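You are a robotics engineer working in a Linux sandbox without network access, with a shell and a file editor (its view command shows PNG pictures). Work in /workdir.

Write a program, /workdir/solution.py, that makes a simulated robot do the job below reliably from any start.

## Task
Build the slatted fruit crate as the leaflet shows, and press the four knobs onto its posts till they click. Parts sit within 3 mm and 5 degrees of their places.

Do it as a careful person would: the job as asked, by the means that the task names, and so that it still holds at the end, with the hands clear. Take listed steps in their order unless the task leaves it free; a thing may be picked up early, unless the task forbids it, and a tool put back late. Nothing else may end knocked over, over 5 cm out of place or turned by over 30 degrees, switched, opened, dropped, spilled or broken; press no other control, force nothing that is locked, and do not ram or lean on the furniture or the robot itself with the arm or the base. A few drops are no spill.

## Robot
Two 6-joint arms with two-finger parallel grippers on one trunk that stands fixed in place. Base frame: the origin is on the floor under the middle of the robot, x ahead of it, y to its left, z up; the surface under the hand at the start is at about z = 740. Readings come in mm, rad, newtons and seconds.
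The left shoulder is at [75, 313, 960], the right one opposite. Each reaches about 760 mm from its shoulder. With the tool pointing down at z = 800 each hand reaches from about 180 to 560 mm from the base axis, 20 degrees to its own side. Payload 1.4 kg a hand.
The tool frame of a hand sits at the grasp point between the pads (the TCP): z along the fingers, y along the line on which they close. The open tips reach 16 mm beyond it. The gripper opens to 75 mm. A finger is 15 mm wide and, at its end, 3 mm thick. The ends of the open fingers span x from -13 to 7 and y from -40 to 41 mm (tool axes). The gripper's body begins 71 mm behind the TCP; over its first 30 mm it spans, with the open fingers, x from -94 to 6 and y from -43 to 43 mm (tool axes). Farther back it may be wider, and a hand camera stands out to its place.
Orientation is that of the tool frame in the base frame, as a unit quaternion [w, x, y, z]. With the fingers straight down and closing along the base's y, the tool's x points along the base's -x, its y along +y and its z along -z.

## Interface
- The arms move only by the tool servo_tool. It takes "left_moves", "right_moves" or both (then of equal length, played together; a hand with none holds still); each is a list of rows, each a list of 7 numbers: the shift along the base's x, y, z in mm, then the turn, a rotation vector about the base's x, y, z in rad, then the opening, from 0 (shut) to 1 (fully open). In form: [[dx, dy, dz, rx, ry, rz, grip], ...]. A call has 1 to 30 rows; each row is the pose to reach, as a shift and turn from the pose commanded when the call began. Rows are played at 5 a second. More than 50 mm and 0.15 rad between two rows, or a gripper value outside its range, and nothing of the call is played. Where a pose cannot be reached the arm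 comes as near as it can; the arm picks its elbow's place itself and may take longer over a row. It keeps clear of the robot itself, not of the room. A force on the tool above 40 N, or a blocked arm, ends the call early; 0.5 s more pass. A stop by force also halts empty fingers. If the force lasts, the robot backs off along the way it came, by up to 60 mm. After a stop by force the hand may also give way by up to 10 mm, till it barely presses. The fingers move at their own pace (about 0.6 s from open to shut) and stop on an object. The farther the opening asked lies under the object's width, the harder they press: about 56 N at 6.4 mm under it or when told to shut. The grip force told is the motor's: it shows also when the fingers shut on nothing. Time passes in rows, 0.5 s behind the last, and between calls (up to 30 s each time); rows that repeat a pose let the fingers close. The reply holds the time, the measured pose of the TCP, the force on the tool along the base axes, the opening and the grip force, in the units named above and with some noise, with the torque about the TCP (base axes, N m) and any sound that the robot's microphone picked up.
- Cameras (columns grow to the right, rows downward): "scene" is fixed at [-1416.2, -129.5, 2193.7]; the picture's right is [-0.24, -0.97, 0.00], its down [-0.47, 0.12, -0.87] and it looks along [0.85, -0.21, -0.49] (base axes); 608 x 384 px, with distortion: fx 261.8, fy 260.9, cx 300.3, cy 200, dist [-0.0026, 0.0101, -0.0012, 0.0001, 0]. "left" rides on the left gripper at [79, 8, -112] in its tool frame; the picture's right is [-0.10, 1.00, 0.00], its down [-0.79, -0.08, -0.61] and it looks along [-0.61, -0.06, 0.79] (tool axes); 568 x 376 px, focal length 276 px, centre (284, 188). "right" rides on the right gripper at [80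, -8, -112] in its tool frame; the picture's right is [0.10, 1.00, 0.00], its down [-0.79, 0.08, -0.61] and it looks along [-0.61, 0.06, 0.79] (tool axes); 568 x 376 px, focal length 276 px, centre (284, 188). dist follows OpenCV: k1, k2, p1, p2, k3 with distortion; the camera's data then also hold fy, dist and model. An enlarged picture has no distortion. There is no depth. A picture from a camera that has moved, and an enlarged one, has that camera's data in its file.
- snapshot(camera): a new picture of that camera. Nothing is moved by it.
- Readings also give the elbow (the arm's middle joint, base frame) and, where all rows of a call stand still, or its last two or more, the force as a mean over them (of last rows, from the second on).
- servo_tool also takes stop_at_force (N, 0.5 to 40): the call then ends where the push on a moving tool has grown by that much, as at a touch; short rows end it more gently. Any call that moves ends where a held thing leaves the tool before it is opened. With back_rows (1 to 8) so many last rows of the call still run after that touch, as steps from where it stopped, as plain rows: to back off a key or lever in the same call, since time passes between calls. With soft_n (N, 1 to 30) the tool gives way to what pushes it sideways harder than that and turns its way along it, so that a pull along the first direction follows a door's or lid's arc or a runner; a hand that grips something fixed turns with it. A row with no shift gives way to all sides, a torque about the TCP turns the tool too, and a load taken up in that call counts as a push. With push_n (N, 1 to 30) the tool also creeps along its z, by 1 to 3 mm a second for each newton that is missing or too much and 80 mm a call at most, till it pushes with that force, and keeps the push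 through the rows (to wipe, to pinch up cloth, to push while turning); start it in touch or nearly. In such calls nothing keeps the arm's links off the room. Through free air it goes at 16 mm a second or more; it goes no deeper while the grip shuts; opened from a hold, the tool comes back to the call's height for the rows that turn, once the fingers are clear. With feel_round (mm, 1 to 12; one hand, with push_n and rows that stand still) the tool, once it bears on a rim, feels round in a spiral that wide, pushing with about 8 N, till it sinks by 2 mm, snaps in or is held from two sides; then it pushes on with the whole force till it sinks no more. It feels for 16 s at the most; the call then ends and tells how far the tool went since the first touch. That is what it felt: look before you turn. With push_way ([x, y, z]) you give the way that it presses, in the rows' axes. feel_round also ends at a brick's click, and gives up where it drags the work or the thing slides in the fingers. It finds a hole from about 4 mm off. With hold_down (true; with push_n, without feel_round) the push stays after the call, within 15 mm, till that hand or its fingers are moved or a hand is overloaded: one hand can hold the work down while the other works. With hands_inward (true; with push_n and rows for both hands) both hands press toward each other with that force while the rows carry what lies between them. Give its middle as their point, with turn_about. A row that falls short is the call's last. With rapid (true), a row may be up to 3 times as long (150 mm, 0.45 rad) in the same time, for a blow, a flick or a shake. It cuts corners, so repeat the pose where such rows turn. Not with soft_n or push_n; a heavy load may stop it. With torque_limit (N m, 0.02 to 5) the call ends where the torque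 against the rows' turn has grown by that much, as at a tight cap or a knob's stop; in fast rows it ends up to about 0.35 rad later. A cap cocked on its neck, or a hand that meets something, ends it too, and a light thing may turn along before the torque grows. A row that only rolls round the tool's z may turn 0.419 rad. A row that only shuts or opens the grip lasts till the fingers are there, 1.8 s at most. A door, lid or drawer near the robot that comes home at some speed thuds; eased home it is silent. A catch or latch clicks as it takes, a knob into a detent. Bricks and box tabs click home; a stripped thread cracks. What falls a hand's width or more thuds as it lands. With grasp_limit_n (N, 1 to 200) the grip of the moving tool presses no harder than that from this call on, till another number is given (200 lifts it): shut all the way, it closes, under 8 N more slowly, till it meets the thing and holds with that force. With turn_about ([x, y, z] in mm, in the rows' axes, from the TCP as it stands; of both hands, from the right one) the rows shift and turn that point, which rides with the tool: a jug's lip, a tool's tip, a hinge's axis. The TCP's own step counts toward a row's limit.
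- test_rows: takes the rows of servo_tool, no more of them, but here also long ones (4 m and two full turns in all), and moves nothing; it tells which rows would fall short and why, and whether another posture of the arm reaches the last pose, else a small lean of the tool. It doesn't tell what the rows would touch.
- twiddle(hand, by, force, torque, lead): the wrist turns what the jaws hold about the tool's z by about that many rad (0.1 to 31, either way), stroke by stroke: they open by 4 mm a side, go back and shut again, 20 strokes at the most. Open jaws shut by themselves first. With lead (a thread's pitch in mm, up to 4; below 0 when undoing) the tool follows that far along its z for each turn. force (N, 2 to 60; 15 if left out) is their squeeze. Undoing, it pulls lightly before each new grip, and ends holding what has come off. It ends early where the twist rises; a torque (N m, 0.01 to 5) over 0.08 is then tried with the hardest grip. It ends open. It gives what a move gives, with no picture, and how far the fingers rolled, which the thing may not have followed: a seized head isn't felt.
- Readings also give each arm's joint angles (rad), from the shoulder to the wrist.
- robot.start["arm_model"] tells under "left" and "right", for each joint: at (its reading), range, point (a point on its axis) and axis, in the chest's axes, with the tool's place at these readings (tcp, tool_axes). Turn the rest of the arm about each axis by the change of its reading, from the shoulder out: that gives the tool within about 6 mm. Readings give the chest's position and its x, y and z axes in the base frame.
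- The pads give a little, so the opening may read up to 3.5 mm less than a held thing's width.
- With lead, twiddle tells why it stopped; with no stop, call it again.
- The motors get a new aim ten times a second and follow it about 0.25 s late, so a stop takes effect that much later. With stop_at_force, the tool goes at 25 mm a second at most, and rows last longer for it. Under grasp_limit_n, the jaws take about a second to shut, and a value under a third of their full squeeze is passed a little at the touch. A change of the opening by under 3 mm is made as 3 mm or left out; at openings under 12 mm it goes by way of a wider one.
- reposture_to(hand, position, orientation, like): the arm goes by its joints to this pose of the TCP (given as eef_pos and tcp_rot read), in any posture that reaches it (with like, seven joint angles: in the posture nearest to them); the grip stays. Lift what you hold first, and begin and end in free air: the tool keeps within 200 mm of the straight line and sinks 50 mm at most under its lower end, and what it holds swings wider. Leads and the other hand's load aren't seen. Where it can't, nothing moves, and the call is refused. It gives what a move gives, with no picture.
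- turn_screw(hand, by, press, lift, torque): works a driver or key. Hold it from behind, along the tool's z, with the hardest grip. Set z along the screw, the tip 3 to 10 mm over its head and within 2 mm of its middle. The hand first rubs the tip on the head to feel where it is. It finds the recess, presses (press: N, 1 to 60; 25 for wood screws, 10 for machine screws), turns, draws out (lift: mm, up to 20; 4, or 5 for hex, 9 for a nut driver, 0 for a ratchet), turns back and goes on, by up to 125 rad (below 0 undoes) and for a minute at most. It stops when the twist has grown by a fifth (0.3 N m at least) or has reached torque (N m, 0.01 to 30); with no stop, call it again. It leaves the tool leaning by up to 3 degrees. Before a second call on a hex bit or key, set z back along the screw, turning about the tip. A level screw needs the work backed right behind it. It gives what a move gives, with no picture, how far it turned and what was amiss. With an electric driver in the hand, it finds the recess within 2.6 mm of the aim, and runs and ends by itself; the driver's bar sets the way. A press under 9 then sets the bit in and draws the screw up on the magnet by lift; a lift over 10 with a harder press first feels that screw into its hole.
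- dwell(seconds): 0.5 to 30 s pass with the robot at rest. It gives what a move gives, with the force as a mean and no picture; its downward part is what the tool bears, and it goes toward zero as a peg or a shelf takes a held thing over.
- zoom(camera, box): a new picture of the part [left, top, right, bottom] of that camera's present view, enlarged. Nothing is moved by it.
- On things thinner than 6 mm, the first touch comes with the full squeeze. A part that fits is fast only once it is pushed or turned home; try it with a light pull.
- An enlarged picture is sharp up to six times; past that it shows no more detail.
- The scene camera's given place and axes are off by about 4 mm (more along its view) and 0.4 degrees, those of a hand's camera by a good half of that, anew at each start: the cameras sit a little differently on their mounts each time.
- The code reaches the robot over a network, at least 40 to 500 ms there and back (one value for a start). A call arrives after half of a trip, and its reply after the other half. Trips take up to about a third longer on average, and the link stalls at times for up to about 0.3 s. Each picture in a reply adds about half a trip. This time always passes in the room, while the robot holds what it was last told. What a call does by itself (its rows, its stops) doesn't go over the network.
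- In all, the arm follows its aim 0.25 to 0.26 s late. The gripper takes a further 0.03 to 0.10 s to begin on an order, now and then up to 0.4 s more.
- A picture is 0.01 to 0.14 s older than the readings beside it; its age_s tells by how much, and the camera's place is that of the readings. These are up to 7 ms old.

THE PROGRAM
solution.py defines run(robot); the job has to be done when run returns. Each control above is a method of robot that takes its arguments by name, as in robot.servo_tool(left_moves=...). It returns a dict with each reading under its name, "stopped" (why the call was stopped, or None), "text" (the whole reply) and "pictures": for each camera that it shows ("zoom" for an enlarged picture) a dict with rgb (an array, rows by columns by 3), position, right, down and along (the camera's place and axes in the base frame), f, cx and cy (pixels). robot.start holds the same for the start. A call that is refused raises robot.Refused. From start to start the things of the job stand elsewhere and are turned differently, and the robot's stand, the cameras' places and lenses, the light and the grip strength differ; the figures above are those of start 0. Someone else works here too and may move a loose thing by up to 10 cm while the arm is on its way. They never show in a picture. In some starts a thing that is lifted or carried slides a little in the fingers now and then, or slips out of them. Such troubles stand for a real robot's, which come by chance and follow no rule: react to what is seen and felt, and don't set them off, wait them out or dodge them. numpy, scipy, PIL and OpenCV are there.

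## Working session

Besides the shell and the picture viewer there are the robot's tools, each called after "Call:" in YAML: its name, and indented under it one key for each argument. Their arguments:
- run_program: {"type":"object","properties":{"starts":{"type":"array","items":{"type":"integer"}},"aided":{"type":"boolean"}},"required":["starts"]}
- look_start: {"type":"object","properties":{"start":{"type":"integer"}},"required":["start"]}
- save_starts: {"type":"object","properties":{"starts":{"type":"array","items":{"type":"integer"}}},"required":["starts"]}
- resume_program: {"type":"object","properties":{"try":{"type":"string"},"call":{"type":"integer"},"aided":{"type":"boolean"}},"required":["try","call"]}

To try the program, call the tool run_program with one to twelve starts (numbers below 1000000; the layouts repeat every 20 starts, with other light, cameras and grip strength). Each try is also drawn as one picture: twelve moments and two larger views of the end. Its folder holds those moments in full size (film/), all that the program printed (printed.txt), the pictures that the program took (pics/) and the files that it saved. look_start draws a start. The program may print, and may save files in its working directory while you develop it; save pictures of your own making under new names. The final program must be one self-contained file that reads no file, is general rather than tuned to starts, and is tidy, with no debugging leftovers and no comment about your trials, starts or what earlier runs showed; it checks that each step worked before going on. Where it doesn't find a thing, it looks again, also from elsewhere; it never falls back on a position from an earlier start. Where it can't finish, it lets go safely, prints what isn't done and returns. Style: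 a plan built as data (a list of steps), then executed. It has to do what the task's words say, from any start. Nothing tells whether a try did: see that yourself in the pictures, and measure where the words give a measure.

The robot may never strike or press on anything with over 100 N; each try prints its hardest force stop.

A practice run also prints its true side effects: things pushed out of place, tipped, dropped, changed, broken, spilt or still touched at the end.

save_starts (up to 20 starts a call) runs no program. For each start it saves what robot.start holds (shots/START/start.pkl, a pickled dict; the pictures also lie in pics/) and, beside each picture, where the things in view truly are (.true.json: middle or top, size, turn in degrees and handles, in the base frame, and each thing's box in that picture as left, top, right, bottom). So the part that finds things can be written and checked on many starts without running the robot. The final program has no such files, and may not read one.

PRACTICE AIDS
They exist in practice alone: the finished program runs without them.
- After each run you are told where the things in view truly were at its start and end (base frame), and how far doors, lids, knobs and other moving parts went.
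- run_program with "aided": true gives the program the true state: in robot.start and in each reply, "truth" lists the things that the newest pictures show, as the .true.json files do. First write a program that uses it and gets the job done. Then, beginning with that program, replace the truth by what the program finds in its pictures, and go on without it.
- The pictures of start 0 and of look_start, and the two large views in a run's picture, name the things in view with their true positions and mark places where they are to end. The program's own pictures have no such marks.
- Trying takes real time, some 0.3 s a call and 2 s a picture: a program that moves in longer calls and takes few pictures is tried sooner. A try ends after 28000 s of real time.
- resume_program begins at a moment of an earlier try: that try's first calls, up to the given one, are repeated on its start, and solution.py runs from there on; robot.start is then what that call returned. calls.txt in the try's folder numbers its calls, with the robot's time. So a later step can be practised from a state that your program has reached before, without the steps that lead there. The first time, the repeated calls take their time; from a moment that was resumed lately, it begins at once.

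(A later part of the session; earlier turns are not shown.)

```bash
cd /workdir && cat src/h_builder.py src/z_run.py; cat dev/build.py dev/sub.py dev/lib.py
```

```text
# ---------------------------------------------------------------- the job

# Where the left arm's tool goes to look over the table (x, y, z, heading, tilt); the right arm mirrors it.
VIEWS = [(330, 150, 950, -0.5, 0.05), (300, 330, 960, 0.0, 0.0), (330, 480, 950, 0.4, 0.05), (220, 220, 950, -0.3, -0.1),
         (460, 170, 940, 1.2, 0.1), (460, 500, 940, -1.2, 0.1), (420, 160, 940, -1.2, 0.15), (430, 330, 950, 0.1, 0.2),
         (400, 440, 940, 1.3, 0.1), (260, 420, 950, 1.0, 0.0), (400, 60, 950, -0.2, 0.3), (280, 60, 940, -1.4, 0.0)]
ATTEMPTS = 8
PRESS_LIMIT = 34.0


class Builder(Rig):
    """Carries out the steps of the plan."""

    def __init__(self, robot, plan):
        self.crate = Part("crate", WOOD)
        self.seats = [seat for step in plan for seat in step.seats]
        parts = [Part(seat.kind, seat.colour) for seat in self.seats]
        super().__init__(robot, [self.crate] + sorted(parts, key=lambda p: (-p.size[0], -p.colour)))
        self.planner = self.crate_planned = None

    def unfilled(self, seats):
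        filled = [part.seat.name for part in self.world.stock if part.seat]
        return [seat for seat in seats if seat.name not in filled]

    # -- looking around

    def go_to_view(self, arm, view):
        x, y, z, heading, tilt = view
        self.travel(arm, frame((x, arm.side * y, z), tool_down(arm.side * heading, tilt)))

    def calibrate(self, step):
        """Finds how the cameras sit, from pictures that show the fingertips against changing backgrounds."""
        for arm in self.arms:
            pictures = []
            for view in VIEWS[3::-1]:
                self.go_to_view(arm, view)
                pictures.append(self.snapshot(arm))
            if not self.world.fit_fingertips(arm, pictures):
                raise Failure(f"the {arm.hand} camera does not show the fingertips")
            note("mount", arm.errors[MOUNT][:3], self.world.tipdev)  # DEV

    def survey(self, step):
        """Finds the parts and the table's edges."""
        shots = []
        for arm, view in itertools.product(self.arms[::-1], VIEWS[:6]):
            self.go_to_view(arm, view)
            picture = self.look(arm)
            shots.append((arm, arm.angles, picture, self.world.blind(arm, picture)[0]))
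        self.find_missing()
        views = [(picture, arm.correction(angles) @ picture.read_pose @ inv(arm.mount) @ arm.camera_in_tool(), blind)
                 for arm, angles, picture, blind in shots]
        self.planner = Planner(self.world, Table(self.world, views))

    def find_missing(self):
        """Looks from one place after another, the most promising first, until every part is found."""
        def missing():
            return [part for part in self.world.stock if part.pose is None]

        def distance(choice):
            arm, (x, y, _, heading, _) = choice
            centre = x + 90 * np.cos(heading), arm.side * (y + 90 * np.sin(heading))
            hints = [part.last_pose[:2, 3] for part in missing() if part.last_pose is not None]
            return min([norm(hint - centre) for hint in hints], default=0) + 150 * (arm not in self.out)

        choices = list(itertools.product(self.arms, VIEWS[::-1]))
        while missing():
            if not choices:
                names = ", ".join(map(repr, missing()))
                for part in self.world.on(None):
                    self.world.forget(part)
                raise Failure(f"not found: {names}")
            arm, view = choices.pop(int(np.argmin([distance(choice) for choice in choices])))
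            self.go_to_view(arm, view)
            self.look(arm)

    def still_near(self, part, planned):
        """The part's pose, provided that it has not been moved from where it was planned with."""
        if part not in self.world.parts or norm((self.world.pose(part) - planned)[:3, 3]) > 15:
            raise Failure(f"the {part} is no longer where it was")
        return self.world.pose(part)

    # -- taking and setting down

    def close_on(self, arm, part, hold, width, rise):
        """Brings the fingers down around a part under the camera's eye and shuts them."""
        planned = self.world.pose(part)

        def goal(height):
            return raised(self.still_near(part, planned) @ hold, height)

        self.planner.failed.append((arm, goal(0)))
        arm.grip = WORK_OPENING / FULL_OPENING
        self.travel(arm, self.drawn_in(arm, goal(rise + 45), 0, np.inf))
        self.look(arm)
        for _ in range(4):
            self.travel(arm, goal(rise))
            self.look(arm)
            miss = difference(goal(rise), arm.tool())
            if norm(miss[:3]) < 3 and norm(miss[3:]) < 0.03:
                break
        if self.world.clearances(line(arm.tool(), goal(0), 8), WORK_OPENING).min() < 1:
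            raise Failure(f"something lies too near the {part}")
        if self.straight(arm, goal(0), 7)["stopped"]:
            raise Failure(f"the fingers met something at the {part}")
        self.look(arm)
        miss = difference(goal(0), arm.tool())
        note("at", part, miss[:3].round(1), np.degrees(miss[3:]).round(1), level=2)  # DEV
        if norm(miss[:3]) > 2.5:
            self.straight(arm, goal(0), 5)
        if norm((goal(0) - arm.tool())[:3, 3]) > 7:
            raise Failure(f"the arm does not get to the {part}")
        self.set_opening(arm, 0)
        if not width - 4 <= arm.opening <= width + 2:
            raise Failure(f"the fingers did not get the {part}")
        self.planner.failed.pop()

    def take(self, grasp):
        arm, part, pose, hold = grasp
        note("take", arm.hand, part, pose[:3, 3].round(0), "hold", hold.pose[:3, 3].round(0), round(np.arcsin(hold.pose[0, 2]), 2))  # DEV
        part.pose = inv(self.world.parent_pose(part)) @ pose
        self.close_on(arm, part, hold.taking, part.size[1], part.size[2] + 6)
        lift = 32 if part.parent is None else max(10, POST_TOP + 20 - part.pose[2, 3])
        offset = difference(inv(arm.tool()) @ self.world.pose(part), inv(hold.taking)) * (1, 0, 1, 0, 1, 0)
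        self.world.put(part, arm, displaced(inv(hold.pose), offset), np.array([1.0, 0.3, 1.0, 0.008, 0.015, 0.008]))
        arm.load = part
        self.straight(arm, raised(arm.tool(), lift), 10)
        self.look(arm)

    def let_go(self, arm, parent, pose, sigma, height):
        """Opens the fingers, notes where the load now is, and raises the hand to look at it."""
        part, arm.load = arm.load, None
        self.set_opening(arm, WORK_OPENING - 2)
        self.world.put(part, parent, pose, sigma)
        self.rise(arm, height)
        self.look(arm)

    def rise(self, arm, height):
        self.follow(arm, self.upward(arm, arm.tool(), height))

    def set_down(self, arm, spot):
        part = arm.load
        note("set down", part, spot[:3, 3].round(0), np.degrees(yaw_of(spot)).round(0))  # DEV
        self.travel(arm, raised(spot, 32) @ inv(part.pose))
        self.look(arm)
        way = [raised(spot, height) @ inv(part.pose) for height in (4, 12, 22)]
        if self.world.clearances(way, WORK_OPENING, (part, part.pose)).min() < 1:
            raise Failure(f"the place for the {part} is no longer free")
        self.straight(arm, raised(spot, 0.5) @ inv(part.pose), 7)
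        pose = self.world.pose(part)
        self.let_go(arm, None, flat(*pose[:2, 3], spot[2, 3], yaw_of(pose)),
                    resting(2.0, 1e-3 if part.kind == "knob" else 0.015), TABLE_Z + 75)

    def move(self, grasp, spot):
        self.take(grasp)
        self.set_down(grasp.arm, spot)

    # -- the crate's place

    def arrange(self, step=None):
        """Draws the crate to where the arms reach all its sides, after clearing its way."""
        for _ in range(20):
            self.find_missing()
            goal, shifts = self.planner.crate_place(self.unfilled(self.seats))
            if shifts:
                self.move(*shifts[0])
            elif goal is None:
                return
            else:
                self.pull(*self.planner.drag(goal))
        raise Failure("the crate could not be brought within reach")

    def pull(self, arm, hold, way):
        crate = self.crate
        note("pull", arm.hand, hold[:3, 3].round(0), "to", way[-1][:2, 3].round(0), np.degrees(yaw_of(way[-1])).round(0))  # DEV
        rise = POST_TOP + 28 - hold[2, 3]
        self.close_on(arm, crate, hold, 2 * POST_RADIUS, rise)
        hold = raised(inv(crate.pose) @ arm.tool(), 1)
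        self.follow(arm, [pose @ hold for pose in way[1:]])
        self.set_opening(arm, WORK_OPENING)
        pose = arm.tool() @ inv(hold)
        self.world.put(crate, None, flat(*pose[:2, 3], TABLE_Z, yaw_of(pose)), resting(4.0, 0.04))
        self.rise(arm, arm.tool()[2, 3] + rise + 15)
        self.look(arm)

    # -- building

    def build(self, step):
        """Fills a step's seats, the one that is hardest to reach first."""
        while seats := self.unfilled(step.seats):
            self.find_missing()
            seat = min(seats, key=lambda s: len(self.planner.uses(s)))
            if not self.planner.uses(seat):
                self.arrange()
            grasp = self.planner.fitting_grasp(seat) or self.bring_to_hand(seat)
            self.crate_planned = self.crate.pose
            self.take(grasp)
            self.still_near(self.crate, self.crate_planned)
            pose = self.planner.way_in(grasp.arm, seat, inv(grasp.part.pose), margin=REACH_MARGIN / 2)
            if pose is None:
                raise Failure(f"the {grasp.part} cannot be brought to its place as it is held")
            seat = seat._replace(pose=pose)
            (self.press if seat.kind == "knob" else self.thread)(grasp.arm, seat)
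            self.check_seated(grasp.arm, grasp.part, seat)

    def bring_to_hand(self, seat):
        """Moves a part that cannot go straight to its seat to where it can, and gives the grasp for that."""
        for _ in range(3):
            shifts = (self.planner.shift(part, self.planner.uses(seat)) for part in self.planner.loose(seat))
            shift = next(filter(None, shifts), None)
            if shift is None:
                self.arrange()
            else:
                self.move(*shift)
            if grasp := self.planner.fitting_grasp(seat):
                return grasp
        raise Failure("no part for this step can be brought within reach")

    def tool_for(self, arm, seat, height):
        """The tool's pose that holds the load's underside so far above the posts' tips, over its seat."""
        return self.still_near(self.crate, self.crate_planned) @ raised(seat.pose, entry_height(seat) + height) @ inv(arm.load.pose)

    def hole_offsets(self, arm, seat):
        """Where the lower mouths of the load's holes are, seen from the tips of their posts."""
        part = arm.load
        mouths = (part.holes if part.kind in SLAT_LENGTH else np.zeros((1, 3))) - UP * part.size[2] / 2
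        tips = apply(raised(seat.pose, entry_height(seat)), mouths)
        return apply(inv(self.still_near(self.crate, self.crate_planned)) @ self.world.pose(part), mouths) - tips

    def line_up(self, arm, seat):
        """Brings the load's holes just over the posts' tips."""
        gain = np.ones(6)
        for tolerance in np.linspace(1.0, 2.2, 9):
            self.straight(arm, displaced(arm.tool(), gain * difference(self.tool_for(arm, seat, 4), arm.tool())), 4)
            self.look(arm)
            offsets = self.hole_offsets(arm, seat)
            note("line up", offsets.ravel().round(1), level=2)  # DEV
            if norm(offsets[:, :2]).max() < tolerance and np.ptp(offsets[:, 2]) < 4:
                return
            gain[:] = 0.7
            gain[2] *= not 1 < offsets[:, 2].min() < 8
        raise Failure(f"the {arm.load} could not be lined up with the posts")

    def enter(self, arm, seat, depth):
        """Sets the load on the posts' tips and sees that it has gone over them."""
        self.travel(arm, self.tool_for(arm, seat, 12))
        self.look(arm)
        for _ in range(4):
            self.line_up(arm, seat)
            stopped = self.straight(arm, self.tool_for(arm, seat, -depth), 3)["stopped"]
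            self.world.loosen(arm.load, in_hand(2.0, 0.06))
            self.world.loosen(self.crate, resting(1.0, 0.005))
            self.look(arm)
            offsets = self.hole_offsets(arm, seat)
            note("entered", offsets.ravel().round(1), arm.force, stopped)  # DEV
            if not stopped and offsets[:, 2].max() < -depth / 2 and norm(offsets[:, :2]).max() < 2.5:
                return
            self.straight(arm, raised(arm.tool(), depth + 8), 4)
            self.world.loosen(arm.load, in_hand(1.0, 0.03))
            self.look(arm)
        raise Failure(f"the {arm.load} would not go onto the posts")

    def thread(self, arm, seat):
        """Slides the slat in the hand down its two posts."""
        depth = 12
        self.enter(arm, seat, depth)
        heights = np.arange(-depth, 2 - entry_height(seat), -2.0)
        clear = self.world.clearances([self.tool_for(arm, seat, h) for h in heights], WORK_OPENING - 2) > 2.5
        lowest = heights[max(0, np.cumprod(clear).sum() - 1)]
        for height in np.linspace(-depth, lowest, 2 + int(-lowest // 60))[1:]:
            if self.straight(arm, self.tool_for(arm, seat, height), 6)["stopped"]:
                break
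            self.world.loosen(self.crate, resting(1.0, 0.005))
        note("release", round(entry_height(seat) + lowest), "above the seat", arm.force, level=2)  # DEV
        self.let_go(arm, self.crate, seat.pose, np.array([0.7, 0.7, 6.0, 0.02, 0.02, 0.005]), TABLE_Z + POST_TOP + 40)

    def press(self, arm, seat):
        """Presses the knob in the hand onto its post until it clicks, keeping the soft arm from straying sideways."""
        self.enter(arm, seat, 9)
        goal, start, force = arm.as_read(self.tool_for(arm, seat, -KNOB_DEPTH)), arm.read_pose, arm.force[2]
        sent = np.zeros(6)
        for _ in range(30):
            step = difference(goal, arm.read_pose) * (0.8, 0.8, 0, 0.6, 0.6, 0.6) - (0, 0, 2.5, 0, 0, 0)
            reply = self.servo(arm, [step / 2, step])
            sent += step
            note("press", difference(arm.read_pose, goal)[:3].round(1), arm.force, level=2)  # DEV
            clicked = any(sound in reply["text"] for sound in ("snap", "click"))
            if clicked or reply["stopped"] or arm.force[2] - force > PRESS_LIMIT:
                break
        note("pressed", clicked, arm.force, (sent - difference(arm.read_pose, start))[:3].round(1))  # DEV
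        if not reply["stopped"]:
            self.servo(arm, np.linspace(0, 1, 7)[1:, None] * (difference(arm.read_pose, start) - sent))
        if not clicked:
            raise Failure("the knob did not click")
        self.let_go(arm, self.crate, seat.pose, np.array([0.7, 0.7, 3.0, 0.02, 0.02, 1e-3]), TABLE_Z + POST_TOP + 50)

    def check_seated(self, arm, part, seat):
        """Sees that a part that has been let go of sits in its seat, looking again from higher up when in doubt."""
        for height in (0, 25, 25):
            if height:
                self.travel(arm, self.drawn_in(arm, raised(arm.tool(), height), 0, np.inf))
                self.look(arm)
            if part not in self.world.parts:
                raise Failure(f"the {part} has not stayed on the crate")
            miss, support = difference(part.pose, seat.pose), self.support.get(part, UNSEEN)
            note("seated", part, miss[:3].round(1), np.degrees(miss[3:]).round(1), np.round(support, 2))  # DEV
            if norm(miss[:3]) < 4.5 and norm(miss[3:]) < 0.05 and support.share > 0.55 and support.length > 40:
                part.seat = seat
                self.world.put(part, self.crate, displaced(seat.pose, miss * (1, 1, 0, 0, 0, 1)),
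                               resting(0.5, 1e-3 if part.kind == "knob" else 0.004))
                return
        raise Failure(f"the {part} has not gone all the way down")

    # -- when something has gone wrong

    def put_away(self, arm):
        """Sets the load down on a free spot from which it is easily taken again."""
        part = arm.load
        uses = self.planner.all_uses(part)
        spot = self.planner.free_spot(arm, part, inv(part.pose), self.world.pose(part), *self.planner.spots(part, uses), uses)
        if spot is None:
            raise Failure(f"there is no room to set the {part} down")
        self.set_down(arm, spot)

    def back_off(self):
        """Opens empty hands and raises the hands clear of the posts."""
        for arm in self.out:
            if not arm.load:
                self.set_opening(arm, max(arm.opening, WORK_OPENING - 2))
            self.rise(arm, TABLE_Z + POST_TOP + 40)

    def start_over(self):
        """Gets back to empty hands, with every part found and none left loose on the posts."""
        self.back_off()
        if self.planner is not None:
            self.find_missing()
            for arm in (arm for arm in self.arms if arm.load):
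                self.put_away(arm)
            for part in (part for part in self.world.on(self.crate) if part.seat is None):
                grasp = next(self.planner.clear_grasps(self.planner.carrying_options(part)), None)
                if grasp is None:
                    raise Failure(f"the {part} cannot be taken off the posts")
                self.take(grasp)
                self.put_away(grasp.arm)

    def withdraw(self, step=None):
        for arm in list(self.out):
            self.park(arm)

    def give_up(self):
        """Sets down what the hands hold and takes them away, as far as that can be done safely."""
        actions = [self.back_off] + [functools.partial(self.put_away, arm) for arm in self.arms if arm.load]
        for action in actions + [self.withdraw]:
            try:
                action()
            except Failure as failure:
                print(f"stopping: {failure}")

    def carry_out(self, step):
        """Runs a step, starting it over from what the cameras show whenever it goes wrong."""
        for attempt in range(ATTEMPTS):
            try:
                if attempt:
                    self.start_over()
                step.action(self, step)
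                return True
            except Failure as failure:
                print(f"{step.name}: {failure}")
        return False


Step = namedtuple("Step", "name action seats", defaults=[()])


def layer(number, kind, colour):
    height = RUNNER_HEIGHT + (number + 0.5) * SLAT_HEIGHT
    places = [(i * POST_X, 0, height, np.pi / 2) if kind == "short" else (0, i * POST_Y, height, 0) for i in (1, -1)]
    return [Seat(f"layer {number}, side {side}", kind, colour, flat(*place)) for side, place in enumerate(places)]


KNOB_SEATS = [Seat(f"post {number}", "knob", BROWN, flat(x, y, POST_TOP - KNOB_DEPTH + KNOB_HEIGHT / 2, 0))
              for number, (x, y) in enumerate(POSTS)]
PLAN = [
    Step("calibrate the hand cameras", Builder.calibrate),
    Step("find the parts", Builder.survey),
    Step("bring the floor within reach", Builder.arrange),
    Step("first two short slats", Builder.build, layer(0, "short", WOOD)),
    Step("two long plain slats", Builder.build, layer(1, "long", WOOD)),
    Step("second two short slats", Builder.build, layer(2, "short", WOOD)),
    Step("two long red slats", Builder.build, layer(3, "long", RED)),
    Step("last two short slats", Builder.build, layer(4, "short", WOOD)),
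    Step("two long green slats", Builder.build, layer(5, "long", GREEN)),
    Step("four knobs", Builder.build, KNOB_SEATS),
    Step("take the hands away", Builder.withdraw),
]


def run(robot):
    builder = Builder(robot, PLAN)
    for number, step in enumerate(PLAN):
        if not builder.carry_out(step):
            builder.give_up()
            print("Not done: " + "; ".join(later.name for later in PLAN[number:]))
            return
    print("The crate is built.")
import sys,glob
final='final' in sys.argv
src=''.join(open(f).read() for f in sorted(glob.glob('/workdir/src/[a-z]_*.py')))
if final: src=''.join(l for l in src.splitlines(True) if '# DEV' not in l)
else:
    src=src.replace('print(f"{step.name}: {failure}")','note(f"FAIL {step.name}: {failure}", level=0)')
    src+=open('/workdir/dev/note.py').read()+open('/workdir/dev/recorder.py').read()
    for extra in sys.argv[1:]: src+='\n'+open(extra).read()
compile(src,'solution.py','exec'); open('/workdir/solution.py','w').write(src); print(len(src.splitlines()),'lines','final' if final else 'dev')
def sub(f,a,b):
    f='/workdir/src/'+f; s=open(f).read(); assert s.count(a)==1,(f,a,s.count(a)); open(f,'w').write(s.replace(a,b))
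def between(f,a,b,new):
    f='/workdir/src/'+f; s=open(f).read(); assert s.count(a)==1,(f,a,s.count(a)); i=s.index(a); j=s.index(b,i) if b else len(s); open(f,'w').write(s[:i]+new+s[j:])
import glob,pickle,json,sys,time
sys.path.insert(0,'/workdir/dev')
from tile import tile
for f in sorted(glob.glob('/workdir/src/[a-y]_*.py')): exec(compile(open(f).read(),f,'exec'))
np.set_printoptions(precision=2,suppress=True,linewidth=220)
def truth_parts(s):
    th={}
    for c in ['scene','left','right']:
        for t in json.load(open(f'/workdir/shots/{s%20}/pics/000_{c}.true.json'))['things']: th[(t['name'],tuple(t['centre']))]=t
    out=[]
    for t in th.values():
        n=t['name']; c=t['centre']; y=np.radians(t['yaw'])
        if 'crate' in n: out.append(('crate',WOOD,flat(c[0],c[1],740,y)))
        elif 'knob' in n: out.append(('knob',BROWN,flat(*c,0)))
        else: out.append((n.split()[0],{'plain':WOOD,'red':RED,'green':GREEN}[n.split()[1]],flat(*c,y)))
    return out
def draw_trace(rgb,trace,s=2):
    im=cv2.resize(np.ascontiguousarray(rgb[:,:,::-1]),None,fx=s,fy=s,interpolation=cv2.INTER_CUBIC)
    if trace is None: return im
    e,px,res,q,good=trace
    for p,g,qq in zip(px,good,q):
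        cv2.circle(im,(int(p[0]*s*4-2),int(p[1]*s*4-2)),3,(0,255,255) if g else (255,0,255) if qq>0.3 else (255,100,0),-1,cv2.LINE_AA,2)
    return im
_runs={}
def run_data(d):
    if d not in _runs:
        p=glob.glob(f'/workdir/runs/{d}*')[0]; _runs[d]=pickle.load(open(p+'/log.pkl','rb')),pickle.load(open(p+'/states.pkl','rb'))
    return _runs[d]
def state(d,i):
    """world, arm, picture, rgb before the fit of call i of run d"""
    log,states=run_data(d); s=states[i]; arms=[Arm(h,log[0][2]) for h in HANDS]; stock=[Part(p['kind'],p['colour']) for p in s['parts']]
    W=World(arms,stock); W.cov=s['cov'].copy(); de=lambda r: r and (arms if r[0]=='arm' else stock)[r[1]]
    for a,v in zip(arms,s['arms']): a.__dict__.update(v); a.load=de(v['load'])
    for p,v in zip(stock,s['parts']): p.pose,p.last_pose,p.parent=v['pose'],v['last_pose'],de(v['parent']); p.seat=v.get('seat') and Seat(*v['seat'])
    arm=arms[s['arm']]; p=log[i][2]['pictures'][arm.hand]; p=dict(p,rgb=cv2.imdecode(p['rgb'],1))
    return W,arm,Picture(p),p['rgb']
def fmt(sup): return " ".join("%s%.0f" % (p.kind[0], 100 * s.share) for p, s in sup.items() if s.length > 60)
def planner_at(d,i):
    """world and planner at the last picture not after call i"""
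    log,states=run_data(d); i=max(k for k in states if k<=i); W,arm,pic,rgb=state(d,i); W.fit(arm,pic)
    tb=Table.__new__(Table); tb.top=cv2.imread(glob.glob(f'/workdir/runs/{d}*')[0]+'/table.png',0)//255
    return W,Planner(W,tb)
def draw_map(P,extra=()):
    tb=P.table; im=cv2.cvtColor(tb.top*200+40,cv2.COLOR_GRAY2BGR)
    for p in P.world.on(None): tb.paint(im,[outline(p,p.pose)],{WOOD:(60,140,200),BROWN:(20,50,110),RED:(0,0,255),GREEN:(0,160,0)}[p.colour])
    for o in extra: tb.paint(im,[o],(255,0,255))
    return cv2.resize(im[::-1,::-1].copy(),None,fx=1.4,fy=1.4)
```

```bash
cd /workdir && cat dev/dry.py dev/x_drop.py dev/resume.py dev/recorder.py dev/note.py dev/surveys.py; for s in 203 204 205; do echo == $s; grep -v "look\|line up\|found\| at \|press " runs/015_start$s/notes.txt | tail -40; done
```

```text
"""kinematic dry run of the planning on the saved layouts; look() is a no-op and the arms are perfect"""
exec(open('/workdir/dev/lib.py').read()); exec(open('/workdir/dev/note.py').read())
from scipy.spatial.transform import Rotation as Rot
EDGE=json.load(open('/workdir/dev/edges.json'))
class Dry(Builder):
    def follow(self,arm,poses,**o):
        q,m=arm.solve(np.array(poses)); self.rows+=len(poses); CALLS[0]+=1
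        if m.min()<0.0: note('   UNREACHABLE row',m.min().round(2),poses[m.argmin()][:3,3].round(0),sys._getframe(1).f_code.co_name,level=0)
        arm.read_pose=poses[-1]; arm.angles=q[-1]; arm.opening=arm.opening if arm.grip==0 else round(arm.grip*75); return {'stopped':None,'text':'click'}
    def set_opening(self,arm,o):
        arm.grip=o/75; arm.opening=o if o else self.w
    def close_on(self,arm,part,hold,width,rise): self.w=round(width); super().close_on(arm,part,hold,width,rise)
    def servo(self,arm,steps): return {'stopped':None,'text':'snap'}
    def look(self,arm): self.support={p:Support(100,1) for p in self.world.stock}; self.looks+=1
    def move(self,*a): self.moves+=1; super().move(*a); self.snap()
    def pull(self,*a): self.pulls+=1; super().pull(*a); self.snap()
    def snap(self):
        if len(self.unfilled(self.seats))==16: self.last=draw(self)
    def survey(self,step): pass
def draw(b):
    tb=b.planner.table; im=cv2.cvtColor(tb.top*200+40,cv2.COLOR_GRAY2BGR)
    for p in b.world.on(None): tb.paint(im,[outline(p,p.pose)],{WOOD:(60,140,200),BROWN:(20,50,110),RED:(0,0,255),GREEN:(0,160,0)}[p.colour])
    return im[::-1,::-1][30:-15,20:-15].copy()
def layout(s):
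    T=truth_parts(s); rng=np.random.default_rng(s); front,left,right=EDGE[str(s%20)]
    while sum(t[0]=='knob' for t in T)<4:
        q=flat(rng.uniform(front+40,620),rng.uniform(-100,left-60),752,0)
        def gap(t):
            p=Part(*t[:2]); return norm(np.maximum(np.abs(apply(inv(t[2]),q[:3,3]))[:2]-p.size[:2]/2,0))
        if min(map(gap,T))>38 and norm(q[:2,3]-(60,300))<620: T.append(('knob',BROWN,q))
    return T,(front,left,right)
ATTEMPTS=1
def dry(s):
    class RB: start=pickle.load(open(f'/workdir/shots/{s%20}/start.pkl','rb'))
    b=Dry(RB(),PLAN); b.rows=b.looks=b.moves=b.pulls=0; W=b.world; T,(front,left,right)=layout(s); CALLS[0]=0
    for k,c,pose in T:
        p=next(p for p in W.stock if p.pose is None and (p.kind,p.colour)==(k,c)); W.put(p,None,pose,resting(1,.01))
    if any(p.pose is None for p in W.stock): print(s,'incomplete truth'); return
    tb=Table.__new__(Table); tb.top=np.zeros(Table.SHAPE,np.uint8); tb.paint(tb.top,[np.array(rectangle(front,front+650,right,left,0))],1)
    b.planner=Planner(W,tb); first=b.last=draw(b); t=time.time(); ok=True
    for step in PLAN[2:]:
        if step.name.startswith('first'): m0=b.moves
        if not b.carry_out(step): ok=False; break
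    if not ok:
        P=b.planner; seat=b.unfilled(b.seats)[0]; print('  seat',(b.crate.pose@seat.pose)[:3,3],len(P.uses(seat)))
        for p in P.loose(seat):
            o=[o for a in b.arms for o in P.reachable_grasps(p,p.pose,a,CARRYING_HOLDS[p.kind])]; sp=P.spots(p,P.uses(seat))
            print('  ',p,p.pose[:3,3],np.degrees(yaw_of(p.pose)).round(),'reachable',len(o),'clear',len(list(P.clear_grasps(o))),'spots',np.isfinite(sp[1]).sum(), 'best margin',max(margin_over(a,alike_poses(a,p.kind,p.pose)[:,None]@np.array([h.taking for h in CARRYING_HOLDS[p.kind]]),(0,35)).max() for a in b.arms).round(2))
    print(s,'OK' if ok else 'FAILED','moves',b.moves,'pulls',b.pulls,'crate',b.crate.pose[:2,3].round(0),np.degrees(wrap(yaw_of(b.crate.pose),np.pi)).round(0),'looks',b.looks,'calls',CALLS[0],'rows',b.rows,'%.0fs'%(time.time()-t),flush=True)
    cv2.putText(first,str(s),(5,20),0,.6,(0,255,255)); return np.vstack([first,b.last])
if __name__=='__main__':
    from multiprocessing import Pool
    ims=[i for i in Pool(2).map(dry,[int(a) for a in sys.argv[1:]] or range(20),1) if i is not None]
    tile(ims,'/workdir/dev/t.png',4)
def real_run(robot):
    b = Builder(robot, PLAN); W = b.world
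    for step in PLAN[:2]: assert b.carry_out(step)
    rng = np.random.default_rng(int(abs(robot.start['left_eef_pos'][0]) * 10))
    parts = [p for p in W.stock if p.kind == 'knob'] + [p for p in W.stock if p.kind == 'short'][:2] + [p for p in W.stock if p.kind == 'long'][::3]
    seek, b.seek = b.seek, lambda arm, picture: {}
    for part in parts:
        try:
            grasp = next(b.planner.clear_grasps(b.planner.carrying_options(part)), None) if part.pose is not None else None
            if grasp is None: continue
            b.take(grasp); arm = grasp.arm
            h = rng.uniform(800, 910); goal = b.drawn_in(arm, arm.tool(), h, 450)
            way = line(arm.tool(), goal, 25); rows = [[*map(float, difference(arm.as_read(p), arm.read_pose)), 0.0] for p in way]
            rows[-1][-1] = 0.6; rows += [rows[-1]] * 3
            arm.load = None; W.forget(part); arm.grip = 1.0
            r = robot.servo_tool(**{arm.hand + '_moves': rows}); arm.read(r); W.arm_moved(arm, np.ones(6))
            b.set_opening(arm, 75); at = arm.tool()[:3, 3]
            note('dropped', part, at.round(), [l for l in r['text'].splitlines() if 'heard' in l], level=0)
            out = unit((at - arm.shoulder) * (1, 1, 0)); hd = np.arctan2(out[1], out[0])
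            for z, back, t in ((930, 40, 0), (830, 20, 0.5)):
                b.travel(arm, b.drawn_in(arm, frame((*(at + back * out)[:2], z), tool_down(hd + t, 0.05)), 0, np.inf)); b.look(arm)
        except Failure as f:
            note('fail', f, level=0); b.back_off()
    b.withdraw()
def resumed(robot, run, call):
    """a Builder in the state before the snapshot `call` of that run; resume_program with call - 1"""
    import pickle, glob, os
    d = glob.glob('/workdir/runs/%s*' % run)[0]
    log, s = pickle.load(open(d + '/log.pkl', 'rb')), pickle.load(open(d + '/states.pkl', 'rb'))[call]
    robot.start = log[0][2]; robot.log[0] = log[0]
    b = Builder(robot, PLAN); W = b.world; W.cov = s['cov'].copy()
    de = lambda r: r and (W.arms if r[0] == 'arm' else W.stock)[r[1]]
    for a, v in zip(W.arms, s['arms']):
        a.__dict__.update(v); a.load = de(v['load']); a.grip = v.get('grip', 0 if a.load else a.opening / 75)
    for p, v in zip(W.stock, s['parts']): p.pose, p.last_pose, p.parent = v['pose'], v['last_pose'], de(v['parent']); p.seat = v.get('seat') and Seat(*v['seat'])
    tb = Table.__new__(Table)
    if os.path.exists(d + '/table.png'): tb.top = cv2.imread(d + '/table.png', 0) // 255
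    else: tb.top = np.zeros(Table.SHAPE, np.uint8); tb.paint(tb.top, [np.array(rectangle(300, 900, -630, 550, 0))], 1)
    b.planner = Planner(W, tb); arm = W.arms[s['arm']]; b.out = {arm}
    return b, arm


class Recorder:
    """DEV: logs all calls for replay."""
    def __init__(self, robot):
        self.robot, self.start, self.Refused, self.log = robot, robot.start, robot.Refused, []
        self.log.append(('start', {}, robot.start))
    def __getattr__(self, name):
        def call(**kw):
            r = getattr(self.robot, name)(**kw)
            CALLS[0] += 1
            k = dict(r)
            k['pictures'] = {n: dict(p, rgb=cv2.imencode('.png', p['rgb'])[1]) for n, p in r.get('pictures', {}).items()}
            self.log.append((name, kw, k))
            return r
        return call
    def save(self):
        import pickle
        pickle.dump(self.log, open('log.pkl', 'wb'))
        open('notes.txt', 'w').write('\n'.join(l for _, l in NOTES) + '\n')


np.set_printoptions(precision=2, suppress=True, linewidth=200)
real_run = run
def run(robot):
    import time
    robot = Recorder(robot); t = time.process_time()
    try:
        real_run(robot)
    finally:
        print('calls', CALLS[0], 'cpu %.0f' % (time.process_time() - t), 'sim %.0f' % robot.log[-1][2].get('time_s', 0))
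        robot.save()


STATES = {}
def _ref(W, t): return None if t is None else ('arm', W.arms.index(t)) if t in W.arms else ('part', W.stock.index(t))
def _spy(W, arm, picture, *a, _fit=World.fit, **k):
    if CALLS[0] not in STATES:
        STATES[CALLS[0]] = dict(arm=W.arms.index(arm), cov=W.cov.copy(),
          arms=[dict(errors=x.errors.copy(), angles=x.angles, read_pose=x.read_pose, opening=x.opening, grip=x.grip, load=_ref(W, x.load)) for x in W.arms],
          parts=[dict(kind=p.kind, colour=p.colour, pose=p.pose, last_pose=p.last_pose, seat=p.seat and tuple(p.seat), parent=_ref(W, p.parent)) for p in W.stock])
    return _fit(W, arm, picture, *a, **k)
World.fit = _spy
def _table(self, *a, _init=Table.__init__):
    _init(self, *a); cv2.imwrite('table.png', self.top * 255)
Table.__init__ = _table
def _save(self, _save=Recorder.save):
    import pickle
    _save(self); pickle.dump(STATES, open('states.pkl', 'wb'))
Recorder.save = _save


NOTES, CALLS = [], [0]
def note(*a, level=1):
    NOTES.append((level, '[%d] ' % CALLS[0] + '  ' * (level - 1) + ' '.join(str(x) for x in a)))
    if level <= int(__import__('os').environ.get('V', 0)): print(NOTES[-1][1])
"""feeds the logged survey pictures to the present src and compares with the truth"""
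exec(open('/workdir/dev/lib.py').read()); exec(open('/workdir/dev/note.py').read())
import re,os
def one(d):
    log=pickle.load(open(d+'/log.pkl','rb')); s=int(d.split('start')[1]); notes=open(d+'/notes.txt').read()
    m=re.search(r'\[(\d+)\] (crate place|FAIL)(?! find the parts: the)',notes); end=int(m.group(1)) if m else len(log)-1
    class RB:
        start=log[0][2]
        def snapshot(self,camera): return self.now
    rb=RB(); b=Builder(rb,PLAN); W=b.world; NOTES.clear()
    def dec(r): return dict(r,pictures={n:dict(p,rgb=cv2.imdecode(p['rgb'],1)) for n,p in r['pictures'].items()})
    if not os.environ.get('OLD'):
      for arm in b.arms:
        ps=[Picture(dec(r)['pictures'][arm.hand]) for n,kw,r in log[1:end+1] if n=='snapshot' and kw['camera']==arm.hand][:4]
        if len(ps)==4 and not W.fit_fingertips(arm,ps): print('tips rejected')
    views=[]
    for i,(n,kw,r) in enumerate(log[:end+1]):
        CALLS[0]=i
        if n=='servo_tool':
            arm=b.arms[0 if 'left_moves' in kw else 1]; before=arm.angles
            for a in b.arms: a.read(r)
            W.arm_moved(arm,arm.angles-before)
        elif n=='snapshot':
            rb.now=dec(r); b.look(b.arms[HANDS.index(kw['camera'])])
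            if len(W.parts)==17 and i>=26: break
    T=truth_parts(s); err=[]; bad=[]
    for p in W.parts:
        e=min((norm((p.pose-t[2])[:2,3]) for t in T if t[:2]==(p.kind,p.colour)),default=0)
        if p.kind!='knob' or e<40: err.append(e)
    return '%s calls %d found %d err mean %.0f max %.0f amiss %d gone %d zero0 %s'%(d[-12:],i,len(W.parts),np.mean(err),np.max(err),sum('amiss' in l for _,l in NOTES),sum('gone' in l for _,l in NOTES),np.degrees([a.errors[ZERO][0] for a in b.arms]))
if __name__=='__main__':
    from multiprocessing import Pool
    for r in Pool(2).imap(one,sorted(sum((glob.glob('/workdir/runs/'+a+'*') for a in sys.argv[1:]),[]))): print(r,flush=True)
== 203
[217] take left short plain slat [440. 255. 749.] hold [-35.   0.  11.] 0.15
[239] entered [  0.9  -1.1 -11.    1.2  -1.1 -10.3] [-3.3  4.3 -1.2] None
[241]   release 4 above the seat [ 0.4 -2.6 -1.2]
[244] seated short plain slat [0.3 0.2 1.2] [ 0.6  0.3 -0.2] [274.38   0.9 ]
[244] take right long red slat [ 358. -561.  749.] hold [-73.   0.  10.] 0.0
[268] entered [  0.   -0.2 -10.7   0.   -0.5 -10.9] [0.3 0.3 0.3] None
[270]   release 4 above the seat [-2.4 -0.7  0.9]
[273] seated long red slat [ 0.1 -0.1 -1.1] [ 0.1 -0.3 -0.1] [477.23   0.87]
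[273] crate place [ 429.26 -151.94   -0.16] cost 0.29 []
[273] crate place [ 429.26 -151.94   -0.16] cost 0.29 []
[273] crate place [ 429.26 -151.94   -0.16] cost 0.29 []
[273] FAIL two long red slats: no part for this step can be brought within reach
[275] crate place [ 429.26 -151.94   -0.16] cost 0.29 []
[275] crate place [ 429.26 -151.94   -0.16] cost 0.29 []
[275] crate place [ 429.26 -151.94   -0.16] cost 0.29 []
[275] FAIL two long red slats: no part for this step can be brought within reach
[277] crate place [ 429.26 -151.94   -0.16] cost 0.29 []
[277] crate place [ 429.26 -151.94   -0.16] cost 0.29 []
[277] crate place [ 429.26 -151.94   -0.16] cost 0.29 []
[277] FAIL two long red slats: no part for this step can be brought within reach
[279] crate place [ 429.26 -151.94   -0.16] cost 0.29 []
[279] crate place [ 429.26 -151.94   -0.16] cost 0.29 []
[279] crate place [ 429.26 -151.94   -0.16] cost 0.29 []
[279] FAIL two long red slats: no part for this step can be brought within reach
[281] crate place [ 429.26 -151.94   -0.16] cost 0.29 []
[281] crate place [ 429.26 -151.94   -0.16] cost 0.29 []
[281] crate place [ 429.26 -151.94   -0.16] cost 0.29 []
[281] FAIL two long red slats: no part for this step can be brought within reach
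[283] crate place [ 429.26 -151.94   -0.16] cost 0.29 []
[283] crate place [ 429.26 -151.94   -0.16] cost 0.29 []
[283] crate place [ 429.26 -151.94   -0.16] cost 0.29 []
[283] FAIL two long red slats: no part for this step can be brought within reach
[285] crate place [ 429.26 -151.94   -0.16] cost 0.29 []
[285] crate place [ 429.26 -151.94   -0.16] cost 0.29 []
[285] crate place [ 429.26 -151.94   -0.16] cost 0.29 []
[285] FAIL two long red slats: no part for this step can be brought within reach
[287] crate place [ 429.26 -151.94   -0.16] cost 0.29 []
[287] crate place [ 429.26 -151.94   -0.16] cost 0.29 []
[287] crate place [ 429.26 -151.94   -0.16] cost 0.29 []
[287] FAIL two long red slats: no part for this step can be brought within reach
== 204
[382] take right long red slat [ 464. -356.  749.] hold [-73.   0.  10.] 0.0
[401] entered [ -0.2   0.4 -10.8  -0.2   0.4 -11.1] [1.5 1.3 0.6] None
[403]   release 4 above the seat [ 0.1 -0.5  1.9]
[406] seated long red slat [-0.3 -0.2 -1.3] [-0.3 -0.3 -0. ] [482.51   0.88]
[406] take left short plain slat [429. 545. 749.] hold [-38.   0.  10.] 0.0
[426] entered [  0.2   0.7 -12.    0.5   0.7 -11.7] [0.4 0.3 0.3] None
[427]   release 4 above the seat [ 0.1 -1.1  1.4]
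[430] seated short plain slat [-0.1  0.8  0.3] [ 0.1 -0.2 -0.1] [277.81   0.9 ]
[430] crate place [417.15  44.21   1.58] cost 0.12 []
[430] crate place [417.15  44.21   1.58] cost 0.12 []
[430] crate place [417.15  44.21   1.58] cost 0.12 []
[430] FAIL last two short slats: no part for this step can be brought within reach
[432] crate place [417.15  44.21   1.58] cost 0.12 []
[432] crate place [417.15  44.21   1.58] cost 0.12 []
[432] crate place [417.15  44.21   1.58] cost 0.12 []
[432] FAIL last two short slats: no part for this step can be brought within reach
[434] crate place [417.15  44.21   1.58] cost 0.12 []
[434] crate place [417.15  44.21   1.58] cost 0.12 []
[434] crate place [417.15  44.21   1.58] cost 0.12 []
[434] FAIL last two short slats: no part for this step can be brought within reach
[436] crate place [417.15  44.21   1.58] cost 0.12 []
[436] crate place [417.15  44.21   1.58] cost 0.12 []
[436] crate place [417.15  44.21   1.58] cost 0.12 []
[436] FAIL last two short slats: no part for this step can be brought within reach
[438] crate place [417.15  44.21   1.58] cost 0.12 []
[438] crate place [417.15  44.21   1.58] cost 0.12 []
[438] crate place [417.15  44.21   1.58] cost 0.12 []
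[438] FAIL last two short slats: no part for this step can be brought within reach
[440] crate place [417.15  44.21   1.58] cost 0.12 []
[440] crate place [417.15  44.21   1.58] cost 0.12 []
[440] crate place [417.15  44.21   1.58] cost 0.12 []
[440] FAIL last two short slats: no part for this step can be brought within reach
[442] crate place [417.15  44.21   1.58] cost 0.12 []
[442] crate place [417.15  44.21   1.58] cost 0.12 []
[442] crate place [417.15  44.21   1.58] cost 0.12 []
[442] FAIL last two short slats: no part for this step can be brought within reach
[444] crate place [417.15  44.21   1.58] cost 0.12 []
[444] crate place [417.15  44.21   1.58] cost 0.12 []
[444] crate place [417.15  44.21   1.58] cost 0.12 []
[444] FAIL last two short slats: no part for this step can be brought within reach
== 205
[3] gone {crate: array([1276.35,    0.19])}
[3] gone {knob: array([101.04,   0.48]), knob: array([110.89,   0.67])}
[5] gone {knob: array([104.16,   0.27])}
[13] mount [ 2.17 -1.55 -2.76] [-4.19  0.77 -0.4   1.02  1.62 -3.49]
[16] gone {knob: array([88.87,  0.64])}
[18] gone {knob: array([96.25,  0.57])}
[22] amiss {knob: array([113.45,   0.34])}
[22] gone {knob: array([110.71,   0.44])}
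[22] gone {knob: array([113.16,   0.47])}
[26] mount [ 1.76 -0.2  -1.43] [ 0.56  0.83 -0.3  -0.34 -3.33  2.17]
[38] FAIL bring the floor within reach: there is no room to work on the crate
[40] FAIL bring the floor within reach: there is no room to work on the crate
[42] FAIL bring the floor within reach: there is no room to work on the crate
[44] FAIL bring the floor within reach: there is no room to work on the crate
[46] FAIL bring the floor within reach: there is no room to work on the crate
[48] FAIL bring the floor within reach: there is no room to work on the crate
[50] FAIL bring the floor within reach: there is no room to work on the crate
[52] FAIL bring the floor within reach: there is no room to work on the crate
```

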